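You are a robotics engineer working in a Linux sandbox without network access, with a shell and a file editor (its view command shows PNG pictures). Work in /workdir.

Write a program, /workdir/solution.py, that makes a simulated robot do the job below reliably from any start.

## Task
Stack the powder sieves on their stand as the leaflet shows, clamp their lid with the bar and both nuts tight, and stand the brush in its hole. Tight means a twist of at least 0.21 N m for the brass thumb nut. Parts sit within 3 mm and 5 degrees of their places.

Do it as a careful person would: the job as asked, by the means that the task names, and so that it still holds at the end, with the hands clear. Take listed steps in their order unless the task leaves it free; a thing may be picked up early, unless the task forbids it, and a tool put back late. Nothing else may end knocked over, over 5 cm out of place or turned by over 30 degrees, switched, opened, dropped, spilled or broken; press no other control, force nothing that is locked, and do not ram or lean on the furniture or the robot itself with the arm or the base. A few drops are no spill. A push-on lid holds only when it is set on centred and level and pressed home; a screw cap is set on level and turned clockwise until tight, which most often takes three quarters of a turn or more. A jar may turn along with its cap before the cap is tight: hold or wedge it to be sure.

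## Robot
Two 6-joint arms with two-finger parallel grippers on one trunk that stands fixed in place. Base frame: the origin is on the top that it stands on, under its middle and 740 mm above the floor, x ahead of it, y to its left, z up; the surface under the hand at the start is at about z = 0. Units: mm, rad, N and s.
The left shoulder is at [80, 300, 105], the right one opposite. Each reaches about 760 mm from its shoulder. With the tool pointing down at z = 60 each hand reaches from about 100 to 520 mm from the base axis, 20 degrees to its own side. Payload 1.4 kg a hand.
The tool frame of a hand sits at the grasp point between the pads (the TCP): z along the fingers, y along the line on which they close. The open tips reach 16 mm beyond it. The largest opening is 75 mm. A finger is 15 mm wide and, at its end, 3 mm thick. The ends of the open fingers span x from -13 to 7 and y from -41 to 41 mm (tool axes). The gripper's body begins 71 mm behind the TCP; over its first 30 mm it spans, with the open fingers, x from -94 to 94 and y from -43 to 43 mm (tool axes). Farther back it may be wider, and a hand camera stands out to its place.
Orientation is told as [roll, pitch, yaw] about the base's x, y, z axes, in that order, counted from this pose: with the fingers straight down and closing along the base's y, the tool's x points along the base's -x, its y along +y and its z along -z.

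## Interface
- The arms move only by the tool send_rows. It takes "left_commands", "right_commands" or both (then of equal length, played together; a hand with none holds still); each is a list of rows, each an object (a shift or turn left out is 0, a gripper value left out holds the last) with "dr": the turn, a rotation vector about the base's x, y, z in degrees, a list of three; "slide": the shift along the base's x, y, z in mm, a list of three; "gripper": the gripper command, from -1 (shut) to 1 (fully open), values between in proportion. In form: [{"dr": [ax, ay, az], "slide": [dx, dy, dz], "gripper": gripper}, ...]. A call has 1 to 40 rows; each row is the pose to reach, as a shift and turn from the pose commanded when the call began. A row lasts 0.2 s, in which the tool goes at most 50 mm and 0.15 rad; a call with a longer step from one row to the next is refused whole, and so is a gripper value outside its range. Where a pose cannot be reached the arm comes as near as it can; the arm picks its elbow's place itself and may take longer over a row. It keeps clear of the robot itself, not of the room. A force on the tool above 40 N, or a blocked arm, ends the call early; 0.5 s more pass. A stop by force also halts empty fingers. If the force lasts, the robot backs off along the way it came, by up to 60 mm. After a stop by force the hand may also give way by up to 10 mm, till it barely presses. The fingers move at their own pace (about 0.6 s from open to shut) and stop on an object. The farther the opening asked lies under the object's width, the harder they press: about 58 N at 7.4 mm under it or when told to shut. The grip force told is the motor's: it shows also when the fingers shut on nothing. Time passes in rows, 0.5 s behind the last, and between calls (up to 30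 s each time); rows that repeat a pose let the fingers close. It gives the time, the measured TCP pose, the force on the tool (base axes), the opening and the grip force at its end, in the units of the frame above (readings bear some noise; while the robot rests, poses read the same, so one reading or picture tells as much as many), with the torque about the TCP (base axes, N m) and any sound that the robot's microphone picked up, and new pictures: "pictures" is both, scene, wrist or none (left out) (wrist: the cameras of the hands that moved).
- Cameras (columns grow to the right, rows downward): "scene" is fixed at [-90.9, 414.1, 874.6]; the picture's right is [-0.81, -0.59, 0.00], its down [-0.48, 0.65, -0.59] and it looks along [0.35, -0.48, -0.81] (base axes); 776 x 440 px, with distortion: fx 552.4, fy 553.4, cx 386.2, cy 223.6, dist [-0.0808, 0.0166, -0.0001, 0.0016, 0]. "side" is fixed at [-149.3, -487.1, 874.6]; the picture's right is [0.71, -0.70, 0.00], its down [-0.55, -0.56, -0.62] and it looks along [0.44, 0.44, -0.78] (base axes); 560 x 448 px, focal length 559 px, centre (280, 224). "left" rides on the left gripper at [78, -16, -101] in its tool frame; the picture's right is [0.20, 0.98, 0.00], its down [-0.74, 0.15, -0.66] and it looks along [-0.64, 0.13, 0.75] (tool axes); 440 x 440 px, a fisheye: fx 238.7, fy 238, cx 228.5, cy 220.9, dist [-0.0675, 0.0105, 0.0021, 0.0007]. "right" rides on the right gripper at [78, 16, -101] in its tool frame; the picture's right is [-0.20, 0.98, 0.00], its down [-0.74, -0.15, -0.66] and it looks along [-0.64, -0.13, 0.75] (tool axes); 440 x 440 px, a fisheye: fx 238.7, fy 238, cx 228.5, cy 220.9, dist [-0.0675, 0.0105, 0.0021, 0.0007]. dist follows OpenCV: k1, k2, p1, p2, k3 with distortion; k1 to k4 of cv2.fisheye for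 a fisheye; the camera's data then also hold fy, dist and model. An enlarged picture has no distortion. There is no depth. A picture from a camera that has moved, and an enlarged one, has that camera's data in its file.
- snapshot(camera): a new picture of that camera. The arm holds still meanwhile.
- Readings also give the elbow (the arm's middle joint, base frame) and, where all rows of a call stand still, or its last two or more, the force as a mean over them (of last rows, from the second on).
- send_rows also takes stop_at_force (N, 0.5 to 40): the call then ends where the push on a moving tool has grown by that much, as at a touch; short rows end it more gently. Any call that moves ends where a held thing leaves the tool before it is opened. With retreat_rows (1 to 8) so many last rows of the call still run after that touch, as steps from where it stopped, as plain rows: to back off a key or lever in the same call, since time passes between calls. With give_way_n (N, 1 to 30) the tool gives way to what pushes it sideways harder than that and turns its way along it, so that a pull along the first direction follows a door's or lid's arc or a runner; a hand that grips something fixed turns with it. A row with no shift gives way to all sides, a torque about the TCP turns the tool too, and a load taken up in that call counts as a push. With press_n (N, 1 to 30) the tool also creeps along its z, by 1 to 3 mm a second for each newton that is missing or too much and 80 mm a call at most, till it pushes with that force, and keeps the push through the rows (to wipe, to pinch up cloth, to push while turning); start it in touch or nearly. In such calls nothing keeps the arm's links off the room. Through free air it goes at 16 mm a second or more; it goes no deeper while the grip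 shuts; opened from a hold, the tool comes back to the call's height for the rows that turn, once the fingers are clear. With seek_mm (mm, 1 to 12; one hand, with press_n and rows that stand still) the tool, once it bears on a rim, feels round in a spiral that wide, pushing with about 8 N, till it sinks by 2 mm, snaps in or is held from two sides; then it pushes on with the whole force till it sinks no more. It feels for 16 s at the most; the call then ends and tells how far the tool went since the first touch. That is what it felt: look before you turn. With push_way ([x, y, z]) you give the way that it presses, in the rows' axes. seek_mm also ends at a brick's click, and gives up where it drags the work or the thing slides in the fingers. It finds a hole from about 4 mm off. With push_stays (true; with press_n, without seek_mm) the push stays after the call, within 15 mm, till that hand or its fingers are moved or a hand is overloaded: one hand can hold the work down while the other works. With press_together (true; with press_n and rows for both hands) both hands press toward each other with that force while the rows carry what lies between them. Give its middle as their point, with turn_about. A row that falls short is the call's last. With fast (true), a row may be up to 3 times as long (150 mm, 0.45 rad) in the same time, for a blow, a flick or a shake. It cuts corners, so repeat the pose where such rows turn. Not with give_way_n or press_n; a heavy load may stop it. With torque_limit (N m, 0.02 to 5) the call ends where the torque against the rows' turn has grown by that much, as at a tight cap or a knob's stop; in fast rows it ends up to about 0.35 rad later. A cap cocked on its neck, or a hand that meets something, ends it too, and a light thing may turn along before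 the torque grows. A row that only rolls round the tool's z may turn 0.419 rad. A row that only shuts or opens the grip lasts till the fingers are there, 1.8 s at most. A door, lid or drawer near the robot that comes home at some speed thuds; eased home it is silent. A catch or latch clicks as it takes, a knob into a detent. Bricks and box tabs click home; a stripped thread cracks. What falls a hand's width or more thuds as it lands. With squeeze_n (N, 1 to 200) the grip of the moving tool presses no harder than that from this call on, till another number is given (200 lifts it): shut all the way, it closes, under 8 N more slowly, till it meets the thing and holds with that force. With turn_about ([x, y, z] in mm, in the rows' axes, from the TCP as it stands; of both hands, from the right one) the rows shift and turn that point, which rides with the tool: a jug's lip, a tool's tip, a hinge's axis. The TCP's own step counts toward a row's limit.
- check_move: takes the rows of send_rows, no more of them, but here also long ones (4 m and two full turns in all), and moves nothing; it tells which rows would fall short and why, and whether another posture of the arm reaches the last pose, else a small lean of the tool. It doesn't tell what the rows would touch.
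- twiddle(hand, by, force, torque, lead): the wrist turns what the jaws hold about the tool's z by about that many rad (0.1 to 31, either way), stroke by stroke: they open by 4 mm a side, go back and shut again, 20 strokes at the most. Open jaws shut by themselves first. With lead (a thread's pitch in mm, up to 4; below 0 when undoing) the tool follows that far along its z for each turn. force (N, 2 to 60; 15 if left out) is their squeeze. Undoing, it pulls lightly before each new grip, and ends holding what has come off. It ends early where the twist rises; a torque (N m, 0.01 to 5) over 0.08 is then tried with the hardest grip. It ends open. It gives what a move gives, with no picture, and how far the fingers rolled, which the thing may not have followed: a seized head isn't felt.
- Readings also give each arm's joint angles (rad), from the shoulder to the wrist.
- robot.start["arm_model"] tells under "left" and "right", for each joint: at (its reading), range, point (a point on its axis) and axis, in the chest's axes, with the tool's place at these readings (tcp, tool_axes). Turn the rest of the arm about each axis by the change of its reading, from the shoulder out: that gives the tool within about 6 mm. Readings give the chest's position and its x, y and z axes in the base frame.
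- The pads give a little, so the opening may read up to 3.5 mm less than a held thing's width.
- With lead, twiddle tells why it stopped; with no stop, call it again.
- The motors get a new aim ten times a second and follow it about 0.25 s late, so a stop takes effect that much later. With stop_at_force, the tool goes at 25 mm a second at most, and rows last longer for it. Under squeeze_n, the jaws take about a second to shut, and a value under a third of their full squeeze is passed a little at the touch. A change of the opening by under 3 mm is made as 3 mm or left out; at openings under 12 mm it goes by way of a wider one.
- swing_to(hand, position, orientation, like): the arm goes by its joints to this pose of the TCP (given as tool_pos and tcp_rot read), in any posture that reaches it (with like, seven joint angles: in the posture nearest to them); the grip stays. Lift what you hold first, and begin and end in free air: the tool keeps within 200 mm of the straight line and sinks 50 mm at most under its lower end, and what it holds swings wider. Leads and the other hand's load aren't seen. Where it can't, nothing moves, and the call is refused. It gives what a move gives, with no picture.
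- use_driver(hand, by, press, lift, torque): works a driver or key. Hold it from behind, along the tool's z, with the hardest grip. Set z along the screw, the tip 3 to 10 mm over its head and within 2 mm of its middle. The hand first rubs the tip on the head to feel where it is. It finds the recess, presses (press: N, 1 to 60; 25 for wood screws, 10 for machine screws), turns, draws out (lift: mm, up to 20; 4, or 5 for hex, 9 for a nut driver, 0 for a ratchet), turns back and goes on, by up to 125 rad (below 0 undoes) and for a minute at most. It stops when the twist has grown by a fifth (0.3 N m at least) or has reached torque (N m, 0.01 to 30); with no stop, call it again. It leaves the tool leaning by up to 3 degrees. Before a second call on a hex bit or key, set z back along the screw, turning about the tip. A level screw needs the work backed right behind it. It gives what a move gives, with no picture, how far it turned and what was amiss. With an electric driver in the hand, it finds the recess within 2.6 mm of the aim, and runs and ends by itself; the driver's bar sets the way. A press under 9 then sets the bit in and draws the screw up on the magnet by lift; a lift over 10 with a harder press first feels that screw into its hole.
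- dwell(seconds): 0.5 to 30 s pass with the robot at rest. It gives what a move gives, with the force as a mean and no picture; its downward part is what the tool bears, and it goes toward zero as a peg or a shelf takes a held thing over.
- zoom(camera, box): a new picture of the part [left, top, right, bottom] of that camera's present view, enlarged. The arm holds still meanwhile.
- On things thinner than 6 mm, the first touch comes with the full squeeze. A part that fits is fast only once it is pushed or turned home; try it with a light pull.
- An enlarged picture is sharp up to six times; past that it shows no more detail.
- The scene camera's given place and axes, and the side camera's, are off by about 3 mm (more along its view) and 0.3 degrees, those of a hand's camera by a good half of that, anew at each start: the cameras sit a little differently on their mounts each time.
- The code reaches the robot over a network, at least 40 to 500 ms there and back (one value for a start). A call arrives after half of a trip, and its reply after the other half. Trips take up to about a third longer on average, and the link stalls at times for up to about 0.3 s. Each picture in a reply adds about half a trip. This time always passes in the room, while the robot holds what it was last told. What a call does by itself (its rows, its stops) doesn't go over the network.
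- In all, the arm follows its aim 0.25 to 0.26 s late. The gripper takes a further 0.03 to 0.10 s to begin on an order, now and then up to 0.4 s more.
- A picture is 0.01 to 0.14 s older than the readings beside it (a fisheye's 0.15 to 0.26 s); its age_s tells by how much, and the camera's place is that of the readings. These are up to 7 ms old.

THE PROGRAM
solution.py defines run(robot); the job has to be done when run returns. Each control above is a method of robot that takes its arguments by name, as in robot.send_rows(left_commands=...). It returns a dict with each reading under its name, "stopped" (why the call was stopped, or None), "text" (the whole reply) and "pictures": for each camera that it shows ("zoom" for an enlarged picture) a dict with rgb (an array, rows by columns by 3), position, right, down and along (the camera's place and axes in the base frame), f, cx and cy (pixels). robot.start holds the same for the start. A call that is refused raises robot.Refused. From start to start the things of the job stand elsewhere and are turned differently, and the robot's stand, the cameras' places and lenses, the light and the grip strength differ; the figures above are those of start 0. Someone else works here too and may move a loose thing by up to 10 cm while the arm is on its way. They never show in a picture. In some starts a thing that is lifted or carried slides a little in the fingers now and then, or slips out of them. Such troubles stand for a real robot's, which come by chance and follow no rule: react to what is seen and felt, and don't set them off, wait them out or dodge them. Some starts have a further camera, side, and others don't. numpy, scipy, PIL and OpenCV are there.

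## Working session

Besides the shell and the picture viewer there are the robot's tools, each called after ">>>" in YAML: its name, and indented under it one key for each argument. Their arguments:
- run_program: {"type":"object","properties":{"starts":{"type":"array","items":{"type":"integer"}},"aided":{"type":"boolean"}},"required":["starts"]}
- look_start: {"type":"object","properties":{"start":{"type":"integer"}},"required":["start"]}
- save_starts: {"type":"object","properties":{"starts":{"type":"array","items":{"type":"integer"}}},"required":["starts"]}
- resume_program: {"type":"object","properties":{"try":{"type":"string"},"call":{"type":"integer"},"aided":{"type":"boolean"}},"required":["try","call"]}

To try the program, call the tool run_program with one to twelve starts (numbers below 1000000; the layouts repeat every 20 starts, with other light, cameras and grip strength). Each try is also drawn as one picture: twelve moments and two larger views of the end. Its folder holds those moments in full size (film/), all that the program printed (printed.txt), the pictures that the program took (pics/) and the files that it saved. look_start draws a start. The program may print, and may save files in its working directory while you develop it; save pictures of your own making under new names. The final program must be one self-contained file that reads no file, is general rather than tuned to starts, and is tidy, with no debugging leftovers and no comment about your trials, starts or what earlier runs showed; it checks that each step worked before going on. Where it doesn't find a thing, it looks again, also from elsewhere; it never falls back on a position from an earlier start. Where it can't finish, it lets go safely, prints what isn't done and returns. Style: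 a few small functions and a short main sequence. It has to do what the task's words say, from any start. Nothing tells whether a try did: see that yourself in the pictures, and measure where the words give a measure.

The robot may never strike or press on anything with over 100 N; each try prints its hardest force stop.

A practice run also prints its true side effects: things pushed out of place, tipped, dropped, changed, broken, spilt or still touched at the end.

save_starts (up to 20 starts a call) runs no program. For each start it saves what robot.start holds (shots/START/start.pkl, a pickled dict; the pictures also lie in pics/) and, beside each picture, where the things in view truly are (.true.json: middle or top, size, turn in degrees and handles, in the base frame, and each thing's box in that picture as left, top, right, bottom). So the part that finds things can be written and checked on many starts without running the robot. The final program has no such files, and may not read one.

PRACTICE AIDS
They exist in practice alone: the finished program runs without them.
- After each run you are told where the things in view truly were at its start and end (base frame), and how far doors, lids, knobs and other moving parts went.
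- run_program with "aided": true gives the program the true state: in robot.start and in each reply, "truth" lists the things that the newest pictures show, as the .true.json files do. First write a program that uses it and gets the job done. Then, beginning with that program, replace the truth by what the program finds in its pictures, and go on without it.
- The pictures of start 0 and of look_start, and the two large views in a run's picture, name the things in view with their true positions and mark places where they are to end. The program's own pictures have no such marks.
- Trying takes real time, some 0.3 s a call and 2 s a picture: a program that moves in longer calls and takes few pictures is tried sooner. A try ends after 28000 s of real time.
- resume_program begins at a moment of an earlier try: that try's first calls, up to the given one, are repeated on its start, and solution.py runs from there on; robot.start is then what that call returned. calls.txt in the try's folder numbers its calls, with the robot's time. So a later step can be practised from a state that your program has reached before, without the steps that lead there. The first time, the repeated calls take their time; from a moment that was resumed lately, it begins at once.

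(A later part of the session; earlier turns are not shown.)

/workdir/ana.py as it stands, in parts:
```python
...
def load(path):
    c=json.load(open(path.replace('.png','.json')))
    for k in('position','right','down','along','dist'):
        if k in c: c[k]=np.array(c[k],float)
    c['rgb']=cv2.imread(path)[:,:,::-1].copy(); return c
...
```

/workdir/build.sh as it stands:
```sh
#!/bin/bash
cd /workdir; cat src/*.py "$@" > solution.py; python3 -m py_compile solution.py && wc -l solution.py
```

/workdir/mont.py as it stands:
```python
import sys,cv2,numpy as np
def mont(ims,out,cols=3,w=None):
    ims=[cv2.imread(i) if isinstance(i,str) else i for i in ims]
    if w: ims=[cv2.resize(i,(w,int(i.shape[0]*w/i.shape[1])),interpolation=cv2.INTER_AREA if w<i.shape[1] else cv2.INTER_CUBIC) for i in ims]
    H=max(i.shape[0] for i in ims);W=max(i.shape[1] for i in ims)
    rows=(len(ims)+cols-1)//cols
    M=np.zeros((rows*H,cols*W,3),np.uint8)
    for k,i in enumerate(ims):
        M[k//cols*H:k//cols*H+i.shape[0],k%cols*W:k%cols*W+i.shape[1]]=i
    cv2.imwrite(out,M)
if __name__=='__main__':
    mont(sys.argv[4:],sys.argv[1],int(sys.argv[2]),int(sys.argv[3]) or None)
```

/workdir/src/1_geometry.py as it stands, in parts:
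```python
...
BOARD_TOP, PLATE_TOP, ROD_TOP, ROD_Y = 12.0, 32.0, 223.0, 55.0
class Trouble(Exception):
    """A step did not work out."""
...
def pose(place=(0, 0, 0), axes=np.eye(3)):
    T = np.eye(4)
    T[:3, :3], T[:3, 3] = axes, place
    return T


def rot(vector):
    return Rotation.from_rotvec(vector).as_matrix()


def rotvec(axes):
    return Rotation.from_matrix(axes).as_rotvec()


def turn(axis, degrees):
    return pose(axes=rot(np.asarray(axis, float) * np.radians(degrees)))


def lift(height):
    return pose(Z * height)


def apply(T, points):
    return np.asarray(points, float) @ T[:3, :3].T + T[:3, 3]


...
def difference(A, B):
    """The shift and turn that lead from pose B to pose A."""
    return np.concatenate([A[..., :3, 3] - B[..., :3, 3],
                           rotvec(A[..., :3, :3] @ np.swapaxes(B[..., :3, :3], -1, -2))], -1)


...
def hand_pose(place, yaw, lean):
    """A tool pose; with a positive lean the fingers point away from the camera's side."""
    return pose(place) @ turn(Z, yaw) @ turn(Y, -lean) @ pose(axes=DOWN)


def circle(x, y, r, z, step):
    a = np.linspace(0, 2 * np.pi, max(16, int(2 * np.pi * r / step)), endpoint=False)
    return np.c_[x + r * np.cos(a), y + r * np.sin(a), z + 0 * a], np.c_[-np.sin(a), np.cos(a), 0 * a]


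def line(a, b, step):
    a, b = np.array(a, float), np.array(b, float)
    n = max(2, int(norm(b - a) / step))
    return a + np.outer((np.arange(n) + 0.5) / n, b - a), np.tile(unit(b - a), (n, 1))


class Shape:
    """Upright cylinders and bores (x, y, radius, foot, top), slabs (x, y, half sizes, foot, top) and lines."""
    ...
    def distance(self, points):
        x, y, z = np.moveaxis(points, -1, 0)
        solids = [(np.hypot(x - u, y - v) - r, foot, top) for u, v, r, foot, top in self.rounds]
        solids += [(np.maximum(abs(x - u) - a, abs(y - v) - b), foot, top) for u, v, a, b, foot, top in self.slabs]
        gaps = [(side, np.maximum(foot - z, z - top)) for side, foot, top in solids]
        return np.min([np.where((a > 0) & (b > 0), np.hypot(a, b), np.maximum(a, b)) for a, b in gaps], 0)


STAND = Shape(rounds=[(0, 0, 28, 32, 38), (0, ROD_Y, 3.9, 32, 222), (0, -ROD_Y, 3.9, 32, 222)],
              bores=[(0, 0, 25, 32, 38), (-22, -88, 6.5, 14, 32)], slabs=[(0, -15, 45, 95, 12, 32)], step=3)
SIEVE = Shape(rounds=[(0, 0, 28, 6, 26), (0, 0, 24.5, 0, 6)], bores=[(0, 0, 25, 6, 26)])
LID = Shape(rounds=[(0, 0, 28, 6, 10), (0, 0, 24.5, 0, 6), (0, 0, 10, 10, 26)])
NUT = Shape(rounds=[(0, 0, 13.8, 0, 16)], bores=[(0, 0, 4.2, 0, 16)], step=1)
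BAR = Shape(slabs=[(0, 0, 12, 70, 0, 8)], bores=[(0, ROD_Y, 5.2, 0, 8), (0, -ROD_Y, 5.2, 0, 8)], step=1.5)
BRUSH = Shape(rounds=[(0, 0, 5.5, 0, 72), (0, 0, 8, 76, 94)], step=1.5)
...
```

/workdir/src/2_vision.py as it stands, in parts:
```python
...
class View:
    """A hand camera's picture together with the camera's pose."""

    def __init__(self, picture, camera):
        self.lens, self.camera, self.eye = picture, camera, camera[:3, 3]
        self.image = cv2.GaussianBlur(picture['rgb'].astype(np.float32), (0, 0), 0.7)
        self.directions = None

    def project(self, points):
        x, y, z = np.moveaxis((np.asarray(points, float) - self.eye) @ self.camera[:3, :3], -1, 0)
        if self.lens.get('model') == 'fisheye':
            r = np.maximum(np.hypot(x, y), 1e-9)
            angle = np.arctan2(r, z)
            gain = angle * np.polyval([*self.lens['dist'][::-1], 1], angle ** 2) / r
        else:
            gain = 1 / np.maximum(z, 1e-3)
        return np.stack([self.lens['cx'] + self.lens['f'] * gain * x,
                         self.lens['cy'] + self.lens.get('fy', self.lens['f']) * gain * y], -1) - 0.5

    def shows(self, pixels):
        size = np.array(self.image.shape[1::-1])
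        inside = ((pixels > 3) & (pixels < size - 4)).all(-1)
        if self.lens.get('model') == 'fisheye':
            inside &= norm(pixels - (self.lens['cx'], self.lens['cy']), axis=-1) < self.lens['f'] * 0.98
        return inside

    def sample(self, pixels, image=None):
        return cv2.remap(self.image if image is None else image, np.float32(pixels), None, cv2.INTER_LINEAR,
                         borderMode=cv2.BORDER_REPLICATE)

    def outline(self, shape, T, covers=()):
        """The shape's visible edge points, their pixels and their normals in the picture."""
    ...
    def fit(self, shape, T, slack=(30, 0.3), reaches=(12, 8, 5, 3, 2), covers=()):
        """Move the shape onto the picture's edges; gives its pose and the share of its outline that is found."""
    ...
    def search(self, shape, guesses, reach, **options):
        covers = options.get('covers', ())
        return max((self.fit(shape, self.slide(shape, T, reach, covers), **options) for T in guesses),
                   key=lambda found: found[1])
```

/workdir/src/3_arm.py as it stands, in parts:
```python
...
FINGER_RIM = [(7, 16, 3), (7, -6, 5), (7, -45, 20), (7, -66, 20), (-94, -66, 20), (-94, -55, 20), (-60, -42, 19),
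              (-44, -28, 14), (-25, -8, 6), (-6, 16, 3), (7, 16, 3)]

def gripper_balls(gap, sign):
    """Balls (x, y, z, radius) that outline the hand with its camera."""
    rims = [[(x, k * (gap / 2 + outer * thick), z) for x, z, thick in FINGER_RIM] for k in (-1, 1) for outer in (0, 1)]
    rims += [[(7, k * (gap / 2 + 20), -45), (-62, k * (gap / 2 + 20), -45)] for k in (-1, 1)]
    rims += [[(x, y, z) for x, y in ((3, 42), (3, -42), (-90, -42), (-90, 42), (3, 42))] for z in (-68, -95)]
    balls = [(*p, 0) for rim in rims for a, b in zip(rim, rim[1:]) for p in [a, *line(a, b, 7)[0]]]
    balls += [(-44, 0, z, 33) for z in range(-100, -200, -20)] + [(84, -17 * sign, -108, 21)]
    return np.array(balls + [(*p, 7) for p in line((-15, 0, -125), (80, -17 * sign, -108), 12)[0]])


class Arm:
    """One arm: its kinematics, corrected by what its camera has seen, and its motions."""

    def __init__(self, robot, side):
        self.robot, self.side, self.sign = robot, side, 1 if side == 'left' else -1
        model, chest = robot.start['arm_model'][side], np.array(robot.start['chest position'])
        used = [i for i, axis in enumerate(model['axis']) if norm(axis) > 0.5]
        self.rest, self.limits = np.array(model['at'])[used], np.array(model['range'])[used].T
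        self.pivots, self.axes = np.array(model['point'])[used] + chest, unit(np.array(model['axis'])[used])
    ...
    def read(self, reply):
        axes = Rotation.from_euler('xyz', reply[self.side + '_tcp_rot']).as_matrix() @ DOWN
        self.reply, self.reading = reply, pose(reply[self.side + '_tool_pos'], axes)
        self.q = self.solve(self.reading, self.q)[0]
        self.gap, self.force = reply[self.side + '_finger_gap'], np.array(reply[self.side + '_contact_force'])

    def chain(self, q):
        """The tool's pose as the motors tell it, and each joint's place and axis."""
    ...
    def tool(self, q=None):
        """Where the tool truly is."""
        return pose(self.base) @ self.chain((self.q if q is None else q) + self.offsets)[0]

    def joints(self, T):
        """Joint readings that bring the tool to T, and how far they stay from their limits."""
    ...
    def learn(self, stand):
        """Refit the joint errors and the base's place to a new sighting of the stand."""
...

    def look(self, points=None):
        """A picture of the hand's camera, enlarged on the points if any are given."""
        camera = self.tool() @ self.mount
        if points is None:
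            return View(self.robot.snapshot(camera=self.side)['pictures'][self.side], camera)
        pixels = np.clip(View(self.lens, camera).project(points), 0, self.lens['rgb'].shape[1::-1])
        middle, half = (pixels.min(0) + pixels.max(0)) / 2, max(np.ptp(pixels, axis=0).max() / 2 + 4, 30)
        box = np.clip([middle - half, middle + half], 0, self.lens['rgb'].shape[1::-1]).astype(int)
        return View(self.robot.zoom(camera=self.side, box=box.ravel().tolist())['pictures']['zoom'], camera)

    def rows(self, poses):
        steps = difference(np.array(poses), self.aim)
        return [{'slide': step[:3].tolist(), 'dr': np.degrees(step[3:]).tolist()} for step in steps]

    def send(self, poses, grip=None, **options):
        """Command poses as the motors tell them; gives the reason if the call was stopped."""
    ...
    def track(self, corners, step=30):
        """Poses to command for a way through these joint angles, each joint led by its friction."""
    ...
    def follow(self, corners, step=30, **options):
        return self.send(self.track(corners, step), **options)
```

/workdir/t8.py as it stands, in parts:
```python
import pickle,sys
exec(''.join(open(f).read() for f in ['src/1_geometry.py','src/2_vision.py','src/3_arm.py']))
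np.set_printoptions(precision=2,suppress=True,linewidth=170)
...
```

```bash
cd /workdir && cat > devlib.py <<'E'
import pickle,sys,glob,json
exec(''.join(open(f).read() for f in sorted(glob.glob('/workdir/src/*.py'))))
from mont import mont
np.set_printoptions(precision=2,suppress=True,linewidth=170)
def show(v,items,s=2,r=12):
    im=cv2.resize(v.lens['rgb'][:,:,::-1],None,fx=s,fy=s,interpolation=cv2.INTER_CUBIC).copy()
    for shape,T,*c in items:
        P,u,n=v.outline(shape,T,*c)
        for p in (u+.5)*s-.5: cv2.circle(im,(int(p[0]*16),int(p[1]*16)),r,(255,0,255),-1,cv2.LINE_AA,4)
    return im
E
cat > t9.py <<'E'
from devlib import *
S,tr,L=pickle.load(open('runs/007_start0/log.pkl','rb'))
BOARD=Shape(slabs=[(70,-15,160,315,0,12)],step=10)
LEAF=Shape(slabs=[(1,54,1,210,0,282)],step=10)
POLE=Shape(rounds=[(-230,75,50,0,40),(-230,75,20,40,140),(-170,375,45,0,100),(-170,-225,45,0,100)],step=8)
ims=[]
for i in (1,9,12,6):
    v=View(L[i][2],L[i][4]); ims.append(show(v,[(BOARD,pose()),(LEAF,pose((248,0,0))@turn(Y,20)),(POLE,pose()),(STAND,pose())],2))
mont(ims,'v/a.png',2)
E
python3 t9.py
```

```text
(no output)
```

View /workdir/v/a.png

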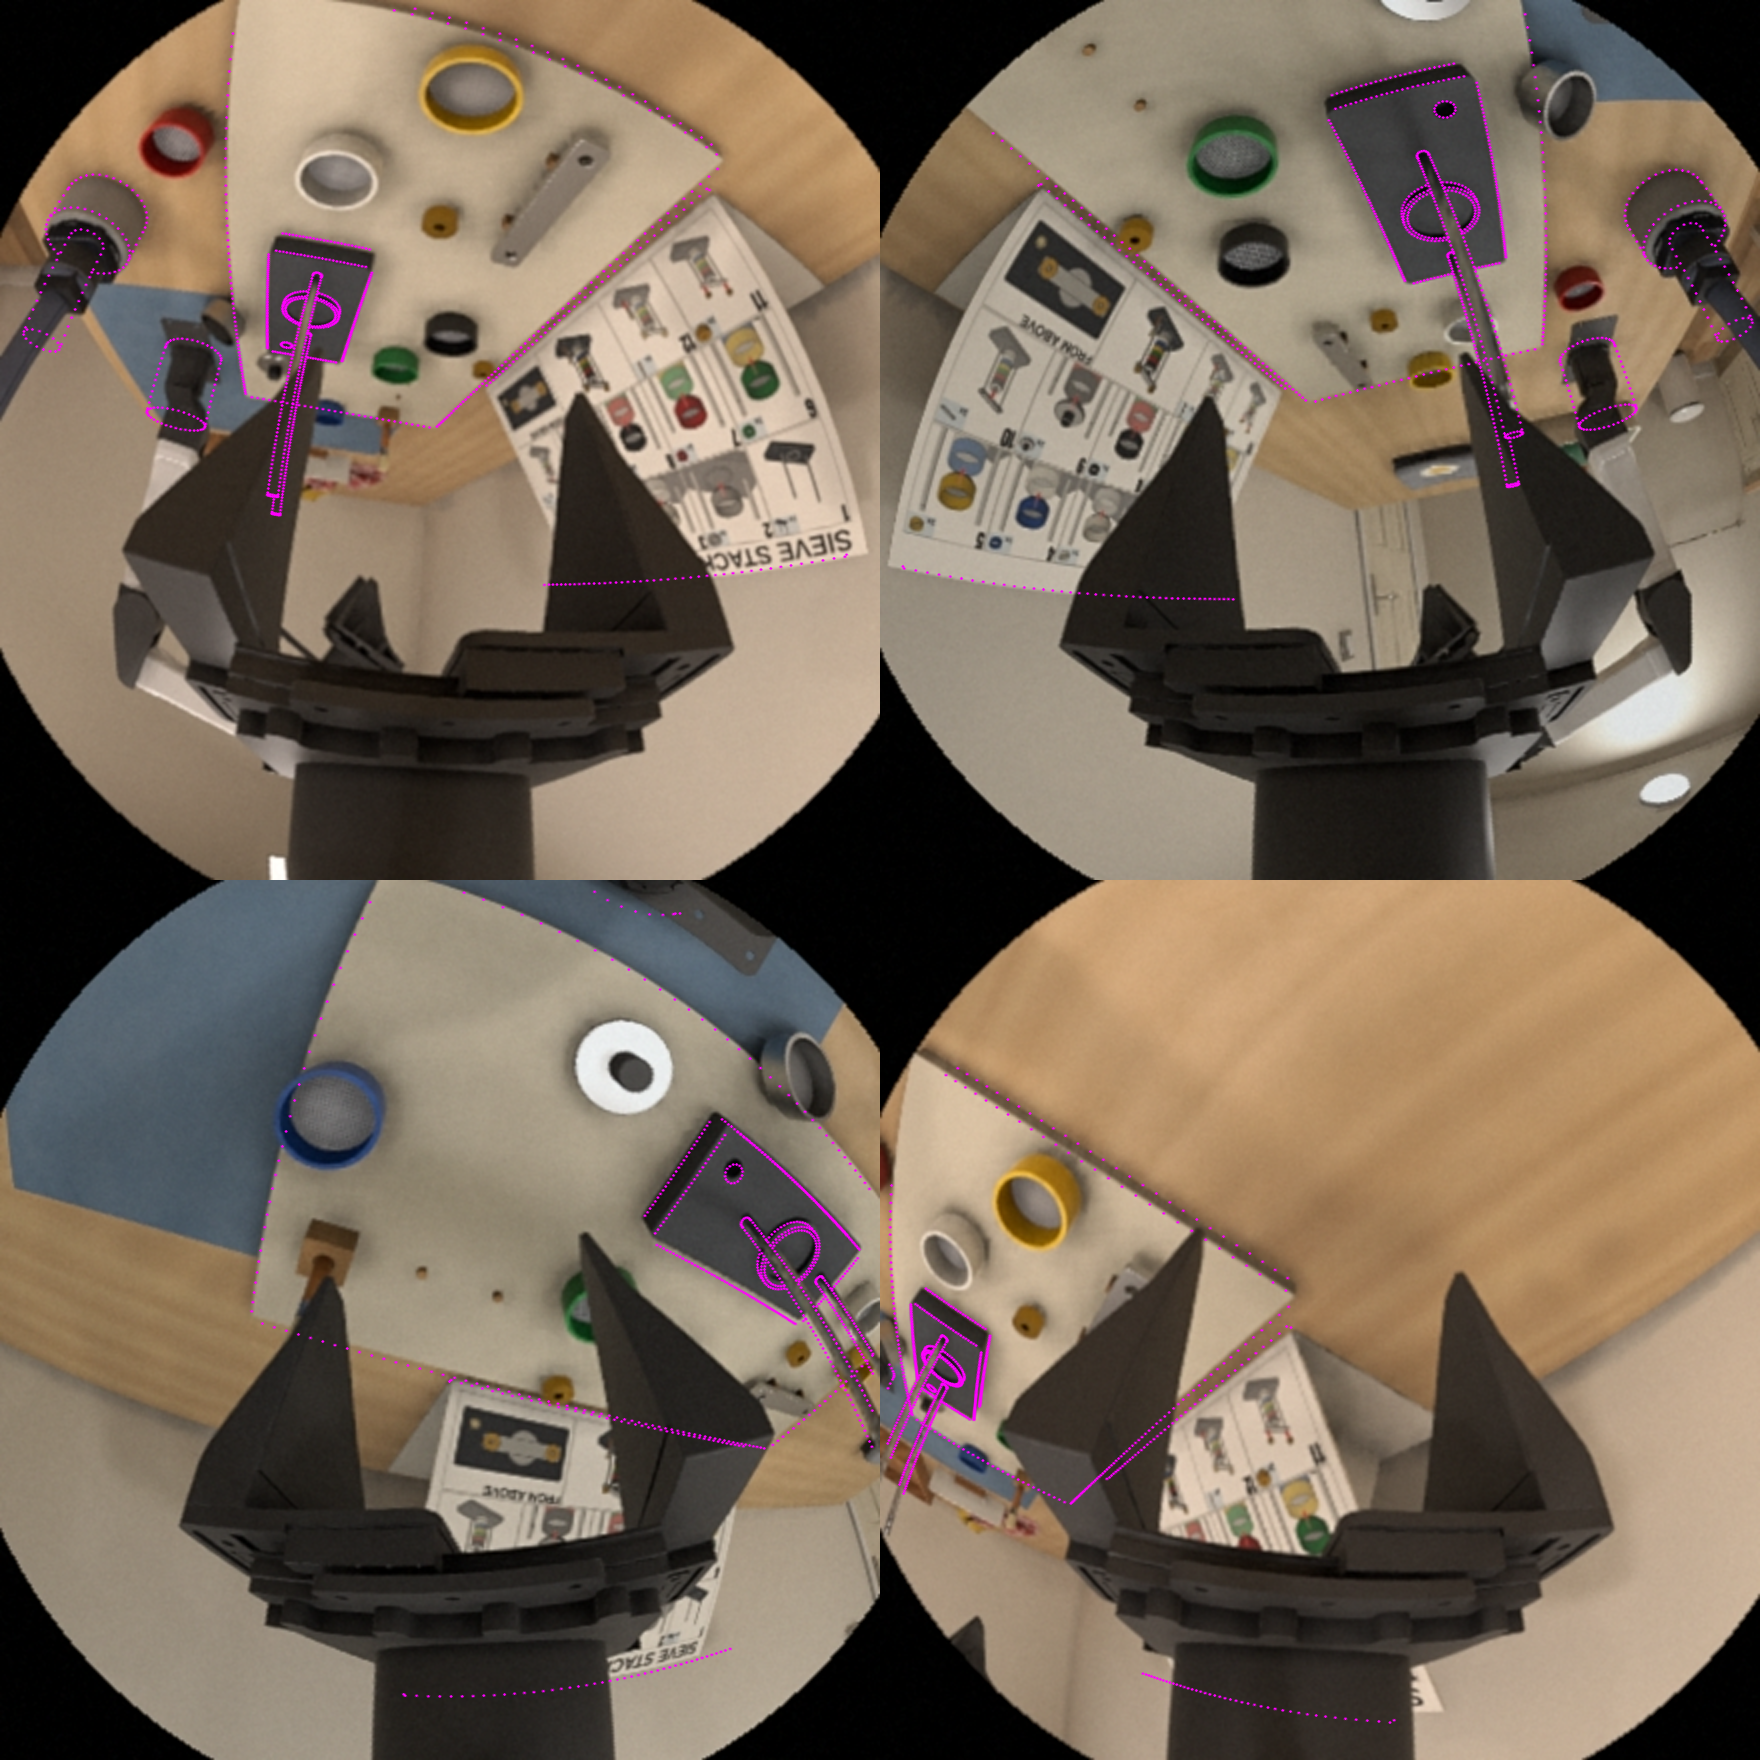

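```bash
cd /workdir
python3 - <<'E'
s=open('src/3_arm.py').read()
s+='''
    def settle(self, T, within=0.6, step=30, **options):
        """Go to T and work off what the soft joints leave over."""
        q, margin = self.joints(T)
        if margin < 0:
            raise Trouble('out of reach')
        for _ in range(6):
            if self.follow([q], step, **options):
                raise Trouble('the way is blocked')
            error = difference(self.tool(), T)
            if norm(error[:3]) < within and norm(error[3:]) < within / 60:
                break
            self.bias = np.clip(self.bias + 0.6 * (q - self.q), -0.05, 0.05)

    def straight(self, T):
        """Joint angles along a straight way to T."""
        start = self.tool()
        move = difference(T, start)
        shares = np.linspace(0, 1, 2 + int(norm(move[:3]) / 15))[1:]
        q, margin = self.joints([pose(start[:3, 3] + k * move[:3], rot(k * move[3:]) @ start[:3, :3]) for k in shares])
        if margin.min() < 0:
            raise Trouble('out of reach')
        return q

    def grip(self, gap, **options):
        self.send([self.aim] * 3, grip=gap, **options)

    def body(self, q, gap, load=()):
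        """Balls that outline the forearm, the hand and its load at these joint angles."""
        T, pivots, _ = self.chain(q + self.offsets)
        balls = np.vstack([gripper_balls(gap, self.sign), *load])
        hand = np.einsum('...ij,mj->...mi', T[..., :3, :3], balls[:, :3]) + T[..., None, :3, 3]
        links = np.moveaxis(np.vstack([np.linspace(pivots[..., i, :], pivots[..., i + 1, :], n)
                                       for i, n in ((2, 9), (3, 3))]), 0, -2)
        return np.concatenate([hand, links], -2) + self.base, np.r_[balls[:, 3], [42] * 12]
'''
open('src/3_arm.py','w').write(s)
E
cat > src/4_room.py <<'E'


# ---------------------------------------------------------------- the room

FURNITURE = [(Shape(slabs=[(70, -15, 160, 315, 0, BOARD_TOP), (0, 0, 2000, 2000, -99, 0)], step=999), pose()),
             (Shape(slabs=[(100, 0, 100, 330, -50, 285)], step=999), pose((246, 0, 0)) @ turn(Y, 20)),
             (STAND, pose())]
MOUNTS = Shape(rounds=[(0, 0, 52, 0, 45), (-5, 0, 32, 0, 300), (60, 300, 50, 0, 140), (60, -300, 50, 0, 140)])


class Room:
    """What stands where, and the ways between it."""

    def __init__(self):
        self.things, self.chance = {}, np.random.default_rng(0)

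    def clearance(self, arm, q, gap, load=(), skip=()):
        points, radii = arm.body(q, gap, load)
        solids = FURNITURE + [(MOUNTS, pose(arm.base))] + [s for name, s in self.things.items() if name not in skip]
        return np.min([(shape.distance(apply(inv(T), points)) - radii).min(-1) for shape, T in solids], 0)

    def travel(self, arm, goal, load=(), skip=(), grip=None):
        """Go to these joint angles, by way of one or two others if something is in the way."""
        start, gap = arm.q, max(arm.gap, grip or 0)
        ends = self.clearance(arm, np.array([start, goal]), gap, load, skip)

        def free(way):
            q = np.vstack([np.linspace(a, b, 2 + int(abs(a - b).max() / 0.04)) for a, b in zip(way, way[1:])])
            need = np.minimum(25, np.minimum(ends[0] + 20 * norm(q - start, axis=1),
                                             ends[1] + 20 * norm(q - goal, axis=1)) - 2)
            return all((self.clearance(arm, q[k::4], gap, load, skip) > need[k::4]).all() for k in range(min(4, len(q))))

        def via(near):
            pull = self.chance.uniform(0, 1, 6) * self.chance.uniform(0, 1)
            q = near + pull * (arm.high(near) - near) + self.chance.normal(0, 0.08, 6)
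            return np.clip(q, arm.limits[0] + 0.05, arm.limits[1] - 0.05)

        ways = [[start, via(start), via(goal), goal] for _ in range(150)]
        ways += [[start, via(start + (goal - start) * self.chance.uniform()), goal] for _ in range(100)]
        for way in sorted(ways + [[start, goal]], key=lambda way: norm(np.diff(way, axis=0), axis=1).sum()):
            if free(way) and 'fall short' not in arm.check(way[1:]):
                if arm.follow(way[1:], grip=grip):
                    raise Trouble('the way is blocked')
                return
        raise Trouble('there is no free way')
E
cat >> src/3_arm.py <<'E'

    def high(self, q):
        """Joint angles that hold the hand high up on the same bearing."""
        return np.array([q[0], -0.35, 1.2, 1.3, q[4], q[5]])

    def check(self, corners):
        poses = self.track(corners)
        rows = self.rows(poses[::-1][::1 + len(poses) // 40][::-1])
        return self.robot.check_move(**{self.side + '_commands': rows})['text']
E
cat > dev_common.py <<'E'


# ======== dev
import pickle, os, traceback
np.set_printoptions(precision=2,suppress=True,linewidth=170)
OUT=open('log.txt','w')
def log(*a): print(*a,file=OUT,flush=True)
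def vec(T): return np.r_[T[:3,3],np.degrees(rotvec(T[:3,:3]))]
VIEWS=[]
def keep(v,tag,items=()):
    im=v.lens['rgb'][:,:,::-1].copy()
    for shape,T,*c in items:
        P,u,n=v.outline(shape,T,*c)
        for p in u: cv2.circle(im,(int(p[0]*16),int(p[1]*16)),10,(255,0,255),-1,cv2.LINE_AA,4)
    cv2.imwrite('o%03d_%s.jpg'%(len(VIEWS),tag),im); VIEWS.append((tag,v.lens,v.camera,[i[1] for i in items]))
    pickle.dump(VIEWS[-1],open('o%03d_%s.pkl'%(len(VIEWS)-1,tag),'wb'))
NAMES={'steel sieve pan':'pan','sieve lid':'lid','clamp bar':'bar','sieve brush':'brush','brass thumb nut':'nut'}
def true_things(tr,S):
    out={}
    for t in tr:
        n=NAMES.get(t['name'],t['name'].split()[0] if 'powder' in t['name'] else None)
        if n is None: continue
        if n=='nut': n='nut1' if 'nut1' not in out else 'nut2'
        c=np.array(t['centre'])-S; R=np.eye(3)
        if t['tilt'] and n!='brush':
            d=c[:2]-(70,-15); e=abs(d)-(160,315); k=int(e[1]>e[0]); w=np.zeros(3); w[k]=np.sign(d[k])
            R=rot(np.cross(Z,w)*np.radians(t['tilt']))
        if n=='bar': R=rot(Z*np.radians(t['yaw']+90))
        out[n]=({'lid':LID,'bar':BAR,'brush':BRUSH,'nut1':NUT,'nut2':NUT}.get(n,SIEVE),pose(c,R)@lift(-t['size'][2]/2))
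    return out
E
cat > dev_place.py <<'E'

STAND_BOX=np.array([[x,y,z] for x in(-50,50) for y in(-115,85) for z in(12,32)]+[[0,62,228],[0,-62,228]],float)
def box(shape,T,m=8):
    p=np.vstack([f[0] for f in shape.fixed]); lo,hi=p.min(0)-m,p.max(0)+m
    return apply(T,list(product(*zip(lo,hi))))
def sight_stand(a,first=False):
    v=a.look()
    T,s=v.search(STAND,[pose((x,y,0)) for x in(-50,0,50) for y in(-120,-60,0,60,120)] if first else [pose()],40 if first else 20)
    if s>.4:
        z=a.look(apply(T,STAND_BOX)); T2,s2=z.fit(STAND,T); keep(z,'stand',[(STAND,T2)])
        log('stand',a.side,vec(T2),'%.2f %.2f'%(s,s2))
        if s2>.4:
            old=a.tool(); a.learn(T2); return a.tool()@inv(old)@T2
    log('stand not seen',s)
def grasp(h,yaw,lean): return hand_pose((0,0,h),yaw,lean)@lift(-8)
def base_q(a,p,yaw,lean): return a.joints(pose(a.base)@hand_pose(np.array(p)*(1,a.sign,1),yaw*a.sign,lean))[0]
def load(held): return [np.c_[apply(held,circle(0,0,18,13,10)[0]),[14]*16]]
def run(robot):
    tr=robot.start['truth']; S=np.array([t['centre'] for t in tr if t['name']=='sieve stand'][0])*[1,1,0]+[0,15,0]
    arms=[Arm(robot,s) for s in('left','right')]; room=Room(); room.things=true_things(tr,S); log(list(room.things))
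    for a in arms:
        a.follow([base_q(a,(395,300,165),0,8),base_q(a,(350,320,290),0,35),base_q(a,(240,200,295),-45,36)]); sight_stand(a,True)
        a.follow([base_q(a,(260,320,170),-35,8)]); sight_stand(a)
        room.travel(a,base_q(a,(300,380,280),10,35))
    for k,name in enumerate(['pan','white','blue']):
        shape,P=room.things[name]; seat=lift(32+20*k); best=(-99,)
        for a in arms:
            for lean in (10,20,30):
                ok=a.joints([pose((x,0,z))@seat@grasp(16,0,lean) for x,z in((0,0),(0,30),(-80,30))])[1].min()
                if ok<.05: continue
                G=np.array([P@grasp(16,y,lean) for y in range(-180,180,15)])
                (q,m),(q2,m2)=a.joints(G),a.joints(lift(40)@G)
                c=np.minimum(room.clearance(a,q,75,skip=[name]),room.clearance(a,q2,75))
                merit=np.minimum(np.minimum(m,m2)*60,c); i=merit.argmax(); mm=min(merit[i],12)+min(ok,.2)*10-abs(lean-20)*.1
                if mm>best[0]: best=(mm,a,lean,-180+15*i,q2[i],c[i],m[i])
        log(name,best); _,a,lean,yaw,q2,*_=best
        room.travel(a,q2,grip=75); G=P@grasp(16,yaw,lean)
        for h in (40,12):
            a.settle(lift(h)@G,1.0)
            z=a.look(box(shape,P,15)); P2,s=z.search(shape,[P],40,slack=(15,.05)); keep(z,name,[(shape,P2)]); log(' see',vec(P2),'%.2f'%s,'was',vec(P))
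            P=P2; G=P@grasp(16,yaw,lean)
        a.settle(G,1.0,step=8); f0=a.force; a.grip(0); log(' gap',a.gap,a.force-f0,a.reply['text'][:300]); held=inv(a.tool())@P
        a.follow(a.straight(lift(40)@a.tool()),15); del room.things[name]
        z=a.look(box(shape,a.tool()@held,6)); H,s=z.fit(shape,a.tool()@held,slack=(4,.05)); keep(z,'held',[(shape,H)]); log(' held',vec(inv(held)@inv(a.tool())@H),'%.2f'%s); held=inv(a.tool())@H
        def hand(T):
            up=held[:3,2]; l=np.degrees(np.arctan2(up[0],-up[2])); A=hand_pose((0,0,0),0,-l if False else l)
            if abs(apply(A@held,[Z])[0,0]-apply(A@held,[0*Z])[0,0])>.01: A=hand_pose((0,0,0),0,-l)
            return T@pose(-(A@held)[:3,3])@A
        room.travel(a,a.joints(hand(pose((-80,0,30))@seat))[0],load(held))
        for x in(-80,-35,0):
            St=sight_stand(a); a.settle(hand(St@pose((x,0,25))@seat),.7,step=10,stop_at_force=15); log(' at',x,a.force,a.bias*1000)
        St=sight_stand(a)
        z=a.look(box(shape,a.tool()@held,25)); H,s=z.fit(shape,a.tool()@held,slack=(4,.05)); keep(z,'held',[(shape,H),(STAND,St)]); log(' held',vec(inv(held)@inv(a.tool())@H),'%.2f'%s); held=inv(a.tool())@H
        a.settle(hand(St@lift(9)@seat),.4,step=6); log(' above',vec(inv(St@seat)@a.tool()@held),a.force)
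        r=a.follow(a.straight(hand(St@lift(-2)@seat)),2); log(' down',r,vec(inv(St@seat)@a.tool()@held),a.force)
        r=a.send([a.aim]*3,press_n=8,seek_mm=3,push_way=[0,0,-1]); log(' seek',r,vec(inv(St@seat)@a.tool()@held),a.force,a.reply['text'][:400])
        keep(a.look(box(shape,St@seat,25)),'placed',[(shape,St@seat)])
        a.aim=a.reading
        for g in ((60,64,68,72,75) if k==0 else (60,)): a.grip(g); log(' open',g,a.gap,a.force,a.reply[a.side+'_grasp_force'])
        a.grip(60)
        a.follow(a.straight(pose((-80,0,30))@a.tool()),15); room.things[name]=(shape,seat); St=sight_stand(a)
        z=a.look(box(shape,St@seat,15)); H,s=z.fit(shape,St@seat,slack=(4,.05)); keep(z,'after',[(shape,H)]); log(' after',vec(inv(St)@H),s)
        room.travel(a,base_q(a,(300,380,280),10,35))
E
./build.sh dev_common.py dev_place.py
```

```text
574 solution.py
```

>>> run_program:
  starts: [2]
  aided: true

```text
start 2: the program crashed; ended at 56 s after 42 calls; force stops 0; side effects: ss pan is still touched; picture: runs/008_start2/film.png
truly, at the start (base frame, mm): steel sieve pan middle [208.0, -171.0, 25.0], turned 29.0 degrees; white powder sieve middle [155.0, 148.0, 13.0], turned 101.0 degrees; blue powder sieve middle [335.0, -288.0, 25.0], turned -66.0 degrees; yellow powder sieve middle [361.0, 337.0, 21.0], turned -82.0 degrees; green powder sieve middle [340.0, -160.0, 25.0], turned -90.0 degrees; red powder sieve middle [230.0, 269.0, 25.0], turned 81.0 degrees; black powder sieve middle [441.0, 20.0, 25.0], turned 86.0 degrees; sieve lid middle [181.0, -320.0, 20.0], turned -70.0 degrees; clamp bar middle [420.0, 220.0, 28.0], turned -90.0 degrees; sieve brush middle [420.0, -258.0, 61.0], turned -90.0 degrees; brass thumb nut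 middle [402.0, -124.0, 20.0], turned 89.0 degrees; brass thumb nut middle [493.0, -53.0, 20.0], turned -63.0 degrees; cream work board middle [350.0, 10.0, 17.0], turned -90.0 degrees; sieve stand middle [280.0, 10.0, 117.0], turned -90.0 degrees; divider middle [315.0, -600.0, 34.0], turned 0.0 degrees; slotted block middle [315.0, -600.0, 10.0], turned 0.0 degrees
truly, at the end (base frame, mm): steel sieve pan middle [199.0, 27.0, 72.0], turned 148.0 degrees; white powder sieve middle [155.0, 148.0, 13.0], turned 101.0 degrees; blue powder sieve middle [335.0, -288.0, 25.0], turned -66.0 degrees; yellow powder sieve middle [361.0, 337.0, 21.0], turned -82.0 degrees; green powder sieve middle [340.0, -160.0, 25.0], turned -90.0 degrees; red powder sieve middle [230.0, 269.0, 25.0], turned 81.0 degrees; black powder sieve middle [441.0, 20.0, 25.0], turned 86.0 degrees; sieve lid middle [181.0, -320.0, 20.0], turned -70.0 degrees; clamp bar middle [420.0, 220.0, 28.0], turned -90.0 degrees; sieve brush middle [420.0, -258.0, 61.0], turned -90.0 degrees; brass thumb nut middle [402.0, -124.0, 20.0], turned 89.0 degrees; brass thumb nut middle [493.0, -53.0, 20.0], turned -63.0 degrees; sieve stand middle [280.0, 10.0, 117.0], turned -90.0 degrees; cream work board middle [350.0, 10.0, 17.0], turned -90.0 degrees; divider middle [315.0, -600.0, 34.0], turned 0.0 degrees; slotted block middle [315.0, -600.0, 10.0], turned 0.0 degrees
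Traceback (most recent call last):
  File "solution.py", line 562, in run
    St=sight_stand(a); a.settle(hand(St@pose((x,0,25))@seat),.7,step=10,stop_at_force=15); log(' at',x,a.force,a.bias*1000)
                                     ~~^~~~~~~~~~~~~~~
ValueError: matmul: Input operand 0 does not have enough dimensions (has 0, gufunc core with signature (n?,k),(k,m?)->(n?,m?) requires 1)
```

```bash
cd /workdir && R=runs/008_start2; cat $R/log.txt; ls $R $R/pics | tr '\n' ' '; python3 mont.py v/a.png 3 520 $R/o004* $R/o005*.jpg $R/o006*.jpg $(ls $R/pics/*.png | tail -1) 2>/dev/null || python3 mont.py v/a.png 2 600 $R/o00[456]*.jpg $(ls $R/pics/*.png | tail -1)
```

```text
['pan', 'white', 'blue', 'yellow', 'green', 'red', 'black', 'lid', 'bar', 'brush', 'nut1', 'nut2']
stand left [ 20.63 -17.11  15.12  -2.83   0.02   3.12] 0.66 0.72
stand left [-2.37  7.35 -8.35  0.97  0.02 -0.06] 0.64 0.69
stand right [12.64 -2.1  -1.92 -0.02  1.13 -1.16] 0.74 0.74
stand right [-3.13 -5.48 -6.13 -1.35  0.33  0.04] 0.70 0.71
pan (np.float64(8.088318030433136), <<run_path>.Arm object at 0x7fb6bb648050>, 20, np.int64(-120), array([ 1.25,  0.82,  0.87,  1.18,  1.31, -0.74]), np.float64(6.088318030433136), np.float64(0.5209259316975174))
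 see [ -72.66 -198.46   20.31   -1.13    0.36    0.08] 0.68 was [ -72. -196.   12.    0.    0.    0.]
 see [ -70.8  -197.76   20.12   -0.98    0.32    0.66] 0.71 was [ -72.66 -198.46   20.31   -1.13    0.36    0.08]
 gap 55.1 [-0.8  2.8  0.4] clock: 47.9
left_tool_pos: [204.1, -176.8, 42.8]
left_tcp_rot: [-0.003, -0.394, -2.014]
left_contact_force: [-0.7, 2.3, 1.1]
left_mean force: [-0.55, -0.39, 1.99]
left_moment: [0.03, -0.09, -0.01]
left_finger_gap: 55.1
left_grasp_force: 59.4
left_joint angles: [1.243, 0.794, 0.0, 1.038, 1.021, 1.297
 held [ 0.88 -0.48  0.39 -0.11  0.02  0.05] 0.65
stand not seen 0.31278047551218136
runs/008_start2: calls.txt film film.png log.txt o000_stand.jpg o000_stand.pkl o001_stand.jpg o001_stand.pkl o002_stand.jpg o002_stand.pkl o003_stand.jpg o003_stand.pkl o004_pan.jpg o004_pan.pkl o005_pan.jpg o005_pan.pkl o006_held.jpg o006_held.pkl pics printed.txt solution.py  runs/008_start2/pics: 000_left.json 000_left.png 000_right.json 000_right.png 000_scene.json 000_scene.png 000_side.json 000_side.png 002_left.json 002_left.png 003_zoom.json 003_zoom.png 006_left.json 006_left.png 007_zoom.json 007_zoom.png 012_right.json 012_right.png 013_zoom.json 013_zoom.png 015_right.json 015_right.png 016_zoom.json 016_zoom.png 030_zoom.json 030_zoom.png 038_zoom.json 038_zoom.png 046_zoom.json 046_zoom.png 050_left.json 050_left.png 
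```

View /workdir/v/a.png

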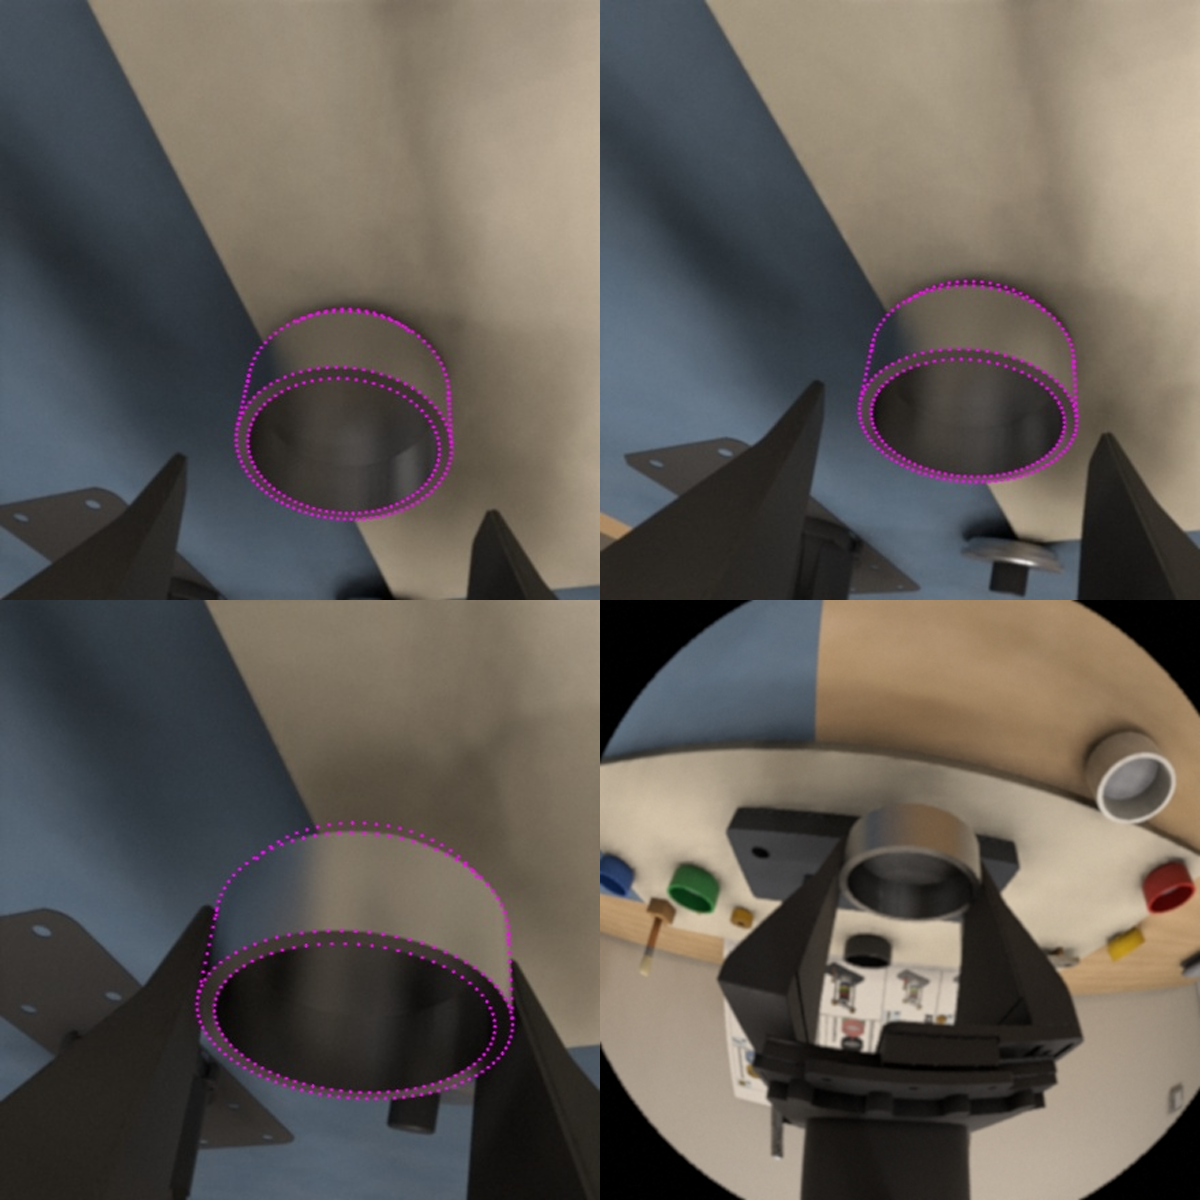

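```bash
cd /workdir && python3 - <<'E'
s=open('src/2_vision.py').read()
s=s.replace('''    def __init__(self, picture, camera):
        self.lens, self.camera, self.eye = picture, camera, camera[:3, 3]
        self.image = cv2.GaussianBlur(picture['rgb'].astype(np.float32), (0, 0), 0.7)
        self.directions = None
''','''    def __init__(self, picture, camera):
        self.lens, self.camera, self.eye = picture, camera, camera[:3, 3]
        self.image = cv2.GaussianBlur(picture['rgb'].astype(np.float32), (0, 0), 0.7)
        self.directions, self.clear = None, np.pad(np.ones(np.subtract(self.image.shape[:2], 8), np.uint8), 4)
        if picture.get('model') == 'fisheye':
            rows, columns = np.indices(self.clear.shape)
            self.clear[np.hypot(columns - picture['cx'], rows - picture['cy']) > picture['f'] * 0.98] = 0

    def without(self, *clouds):
        """Leave out what lies behind these clouds of points."""
        for cloud in clouds:
            cv2.fillConvexPoly(self.clear, cv2.convexHull(np.int32(np.clip(self.project(cloud), -3e4, 3e4))), 0)
        return self
''')
a=s.index('    def shows'); b=s.index('    def sample')
s=s[:a]+'''    def shows(self, pixels):
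        x, y = np.moveaxis(np.clip(pixels.round(), 0, np.subtract(self.clear.shape[::-1], 1)).astype(int), -1, 0)
        return self.clear[y, x] > 0

'''+s[b:]
open('src/2_vision.py','w').write(s)
s=open('src/3_arm.py').read()
a=s.index('def gripper_balls'); b=s.index('class Arm')
s=s[:a]+'''def hand_parts(gap):
    """Points that outline each finger and the gripper's body."""
    fingers = [[[(x, k * (gap / 2 + outer * thick), z) for x, z, thick in FINGER_RIM] for outer in (0, 1)]
               + [[(7, k * (gap / 2 + 20), -45), (-62, k * (gap / 2 + 20), -45)]] for k in (-1, 1)]
    body = [[(x, y, z) for x, y in ((3, 42), (3, -42), (-90, -42), (-90, 42), (3, 42))] for z in (-68, -95)]
    return [np.array([p for rim in part for a, b in zip(rim, rim[1:]) for p in [a, *line(a, b, 7)[0]]])
            for part in fingers + [body]]


'''+s[b:]
s=s.replace('''        balls = np.vstack([gripper_balls(gap, self.sign), *load])
''','''        camera = np.array([84, -17 * self.sign, -108])
        balls = np.vstack([np.pad(np.vstack(hand_parts(gap)), ((0, 0), (0, 1))), [(*camera, 21)], *load,
                           [(-44, 0, z, 33) for z in range(-100, -200, -20)],
                           [(*p, 7) for p in line((-15, 0, -125), camera, 12)[0]]])
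''')
a=s.index('    def look('); b=s.index('    def rows')
s=s[:a]+'''    def look(self, points=None):
        """A picture of the hand's camera, enlarged on the points if any are given."""
        tool = self.tool()
        if points is None:
            picture = self.robot.snapshot(camera=self.side)['pictures'][self.side]
        else:
            size = self.lens['rgb'].shape[1::-1]
            pixels = np.clip(View(self.lens, tool @ self.mount).project(points), 0, size)
            middle, half = (pixels.min(0) + pixels.max(0)) / 2, max(np.ptp(pixels, axis=0).max() / 2 + 4, 30)
            box = np.clip([middle - half, middle + half], 0, size).astype(int)
            picture = self.robot.zoom(camera=self.side, box=box.ravel().tolist())['pictures']['zoom']
        return View(picture, tool @ self.mount).without(*(apply(tool, part) for part in hand_parts(self.gap)))

'''+s[b:]
open('src/3_arm.py','w').write(s)
s=open('dev_place.py').read()
s=s.replace("def sight_stand(a,first=False):\n    v=a.look()","def sight_stand(a,first=False,hide=(),slack=(30,.3)):\n    v=a.look().without(*hide)")
s=s.replace("40 if first else 20)","40 if first else 20,slack=slack)")
s=s.replace("z=a.look(apply(T,STAND_BOX)); T2,s2=z.fit(STAND,T)","z=a.look(apply(T,STAND_BOX)).without(*hide); T2,s2=z.fit(STAND,T,slack=slack)")
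s=s.replace("""        room.travel(a,a.joints(hand(pose((-80,0,30))@seat))[0],load(held))
""","""        def cloud(): return [apply(a.tool()@held,np.vstack([f[0] for f in shape.fixed]))]
        room.travel(a,a.joints(hand(pose((-60,0,120))))[0],load(held)); St=sight_stand(a,hide=cloud())
        room.travel(a,a.joints(hand(St@pose((-80,0,30))@seat))[0],load(held))
""")
s=s.replace("St=sight_stand(a); a.settle(hand(St@pose((x","St=sight_stand(a,hide=cloud(),slack=(4,.01)); a.settle(hand(St@pose((x")
s=s.replace("        St=sight_stand(a)\n","        St=sight_stand(a,hide=cloud(),slack=(4,.01))\n")
open('dev_place.py','w').write(s)
s=open('dev_common.py').read()
s=s.replace("    for shape,T,*c in items:","    im[v.clear==0]=im[v.clear==0]*.7+(40,0,0)\n    for shape,T,*c in items:")
open('dev_common.py','w').write(s)
E
./build.sh dev_common.py dev_place.py; cat runs/008_start2/pics/046_zoom.json; cat runs/008_start2/pics/050_left.json; tail -5 runs/008_start2/calls.txt
```

```text
588 solution.py
{"position": [236.3, -69.3, 147.1], "right": [0.9637, -0.2544, -0.0815], "down": [-0.0448, -0.4547, 0.8895], "along": [-0.2634, -0.8535, -0.4495], "f": 519.6, "cx": 262.5, "cy": 331.5, "age_s": 0.217}{"position": [87.6, -5.0, 156.1], "right": [-0.2544, 0.9602, -0.1158], "down": [0.4571, 0.2249, 0.8605], "along": [0.8522, 0.166, -0.4961], "f": 238.7, "cx": 228.5, "cy": 220.9, "fy": 238.0, "dist": [-0.0675, 0.0105, 0.0021, 0.0007], "model": "fisheye", "age_s": 0.211}38 49.3 s send_rows
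39 49.4 s zoom
40 50.4 s check_move
41 55.4 s send_rows
42 55.5 s snapshot
```

>>> run_program:
  starts: [2]
  aided: true

```text
start 2: the program crashed; ended at 56 s after 55 calls; force stops 0; side effects: ss pan is still touched; ss base is still touched; picture: runs/009_start2/film.png
truly, at the start (base frame, mm): steel sieve pan middle [208.0, -171.0, 25.0], turned 29.0 degrees; white powder sieve middle [155.0, 148.0, 13.0], turned 101.0 degrees; blue powder sieve middle [335.0, -288.0, 25.0], turned -66.0 degrees; yellow powder sieve middle [361.0, 337.0, 21.0], turned -82.0 degrees; green powder sieve middle [340.0, -160.0, 25.0], turned -90.0 degrees; red powder sieve middle [230.0, 269.0, 25.0], turned 81.0 degrees; black powder sieve middle [441.0, 20.0, 25.0], turned 86.0 degrees; sieve lid middle [181.0, -320.0, 20.0], turned -70.0 degrees; clamp bar middle [420.0, 220.0, 28.0], turned -90.0 degrees; sieve brush middle [420.0, -258.0, 61.0], turned -90.0 degrees; brass thumb nut middle [402.0, -124.0, 20.0], turned 89.0 degrees; brass thumb nut middle [493.0, -53.0, 20.0], turned -63.0 degrees; cream work board middle [350.0, 10.0, 17.0], turned -90.0 degrees; sieve stand middle [280.0, 10.0, 117.0], turned -90.0 degrees; divider middle [315.0, -600.0, 34.0], turned 0.0 degrees; slotted block middle [315.0, -600.0, 10.0], turned 0.0 degrees
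truly, at the end (base frame, mm): steel sieve pan middle [247.0, 24.0, 72.0], turned 43.0 degrees; white powder sieve middle [155.0, 148.0, 13.0], turned 101.0 degrees; blue powder sieve middle [335.0, -288.0, 25.0], turned -66.0 degrees; yellow powder sieve middle [361.0, 337.0, 21.0], turned -82.0 degrees; green powder sieve middle [340.0, -160.0, 25.0], turned -90.0 degrees; red powder sieve middle [230.0, 269.0, 25.0], turned 81.0 degrees; black powder sieve middle [441.0, 20.0, 25.0], turned 86.0 degrees; sieve lid middle [181.0, -320.0, 20.0], turned -70.0 degrees; clamp bar middle [420.0, 220.0, 28.0], turned -90.0 degrees; sieve brush middle [420.0, -258.0, 61.0], turned -90.0 degrees; brass thumb nut middle [402.0, -124.0, 20.0], turned 89.0 degrees; brass thumb nut middle [493.0, -53.0, 20.0], turned -63.0 degrees; sieve stand middle [305.0, 10.0, 123.0], turned -90.0 degrees; cream work board middle [350.0, 10.0, 17.0], turned -90.0 degrees; leaflet middle [622.0, 10.0, 133.0], turned -90.0 degrees
Traceback (most recent call last):
  File "solution.py", line 576, in run
    St=sight_stand(a,hide=cloud(),slack=(4,.01)); a.settle(hand(St@pose((x,0,25))@seat),.7,step=10,stop_at_force=15); log(' at',x,a.force,a.bias*1000)
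                                                                ~~^~~~~~~~~~~~~~~
ValueError: matmul: Input operand 0 does not have enough dimensions (has 0, gufunc core with signature (n?,k),(k,m?)->(n?,m?) requires 1)
```

```bash
cd /workdir && R=runs/009_start2; tail -12 $R/log.txt | cut -c1-200;  python3 mont.py v/a.png 3 480 $R/o00[6789]*.jpg $(ls $R/pics/*.png | tail -1) $(ls $R/film/* | tail -1)
```

```text
left_mean force: [0.44, -0.01, 0.55]
left_moment: [0.01, 0.09, 0.0]
left_finger_gap: 75.0
left_grasp_force: 0.1
left_joint angles: [-0.37, -0.267, 0.0, 1.482, 1.293, 1.452, -0.09
 held [-1.36 -0.2   0.08 -0.01  0.2  -0.1 ] 0.72
stand right [ 3.18  2.43  4.84  0.88 -0.27 -0.  ] 0.79 0.83
stand right [ 1.48  1.73  2.13  0.57  0.09 -0.11] 0.78 0.79
 at -80 [-1.2 -3.2 -2.7] [ 0.53 -0.5  -3.62  0.43 -1.79 -0.24]
stand right [ 1.77  1.45 -0.02  0.18  0.29 -0.13] 0.78 0.81
 at -35 [-5.8 -6.3  6.1] [ -4.69   6.61   5.23 -33.47 -20.74 -12.54]
stand not seen 0.33140567982265157
```

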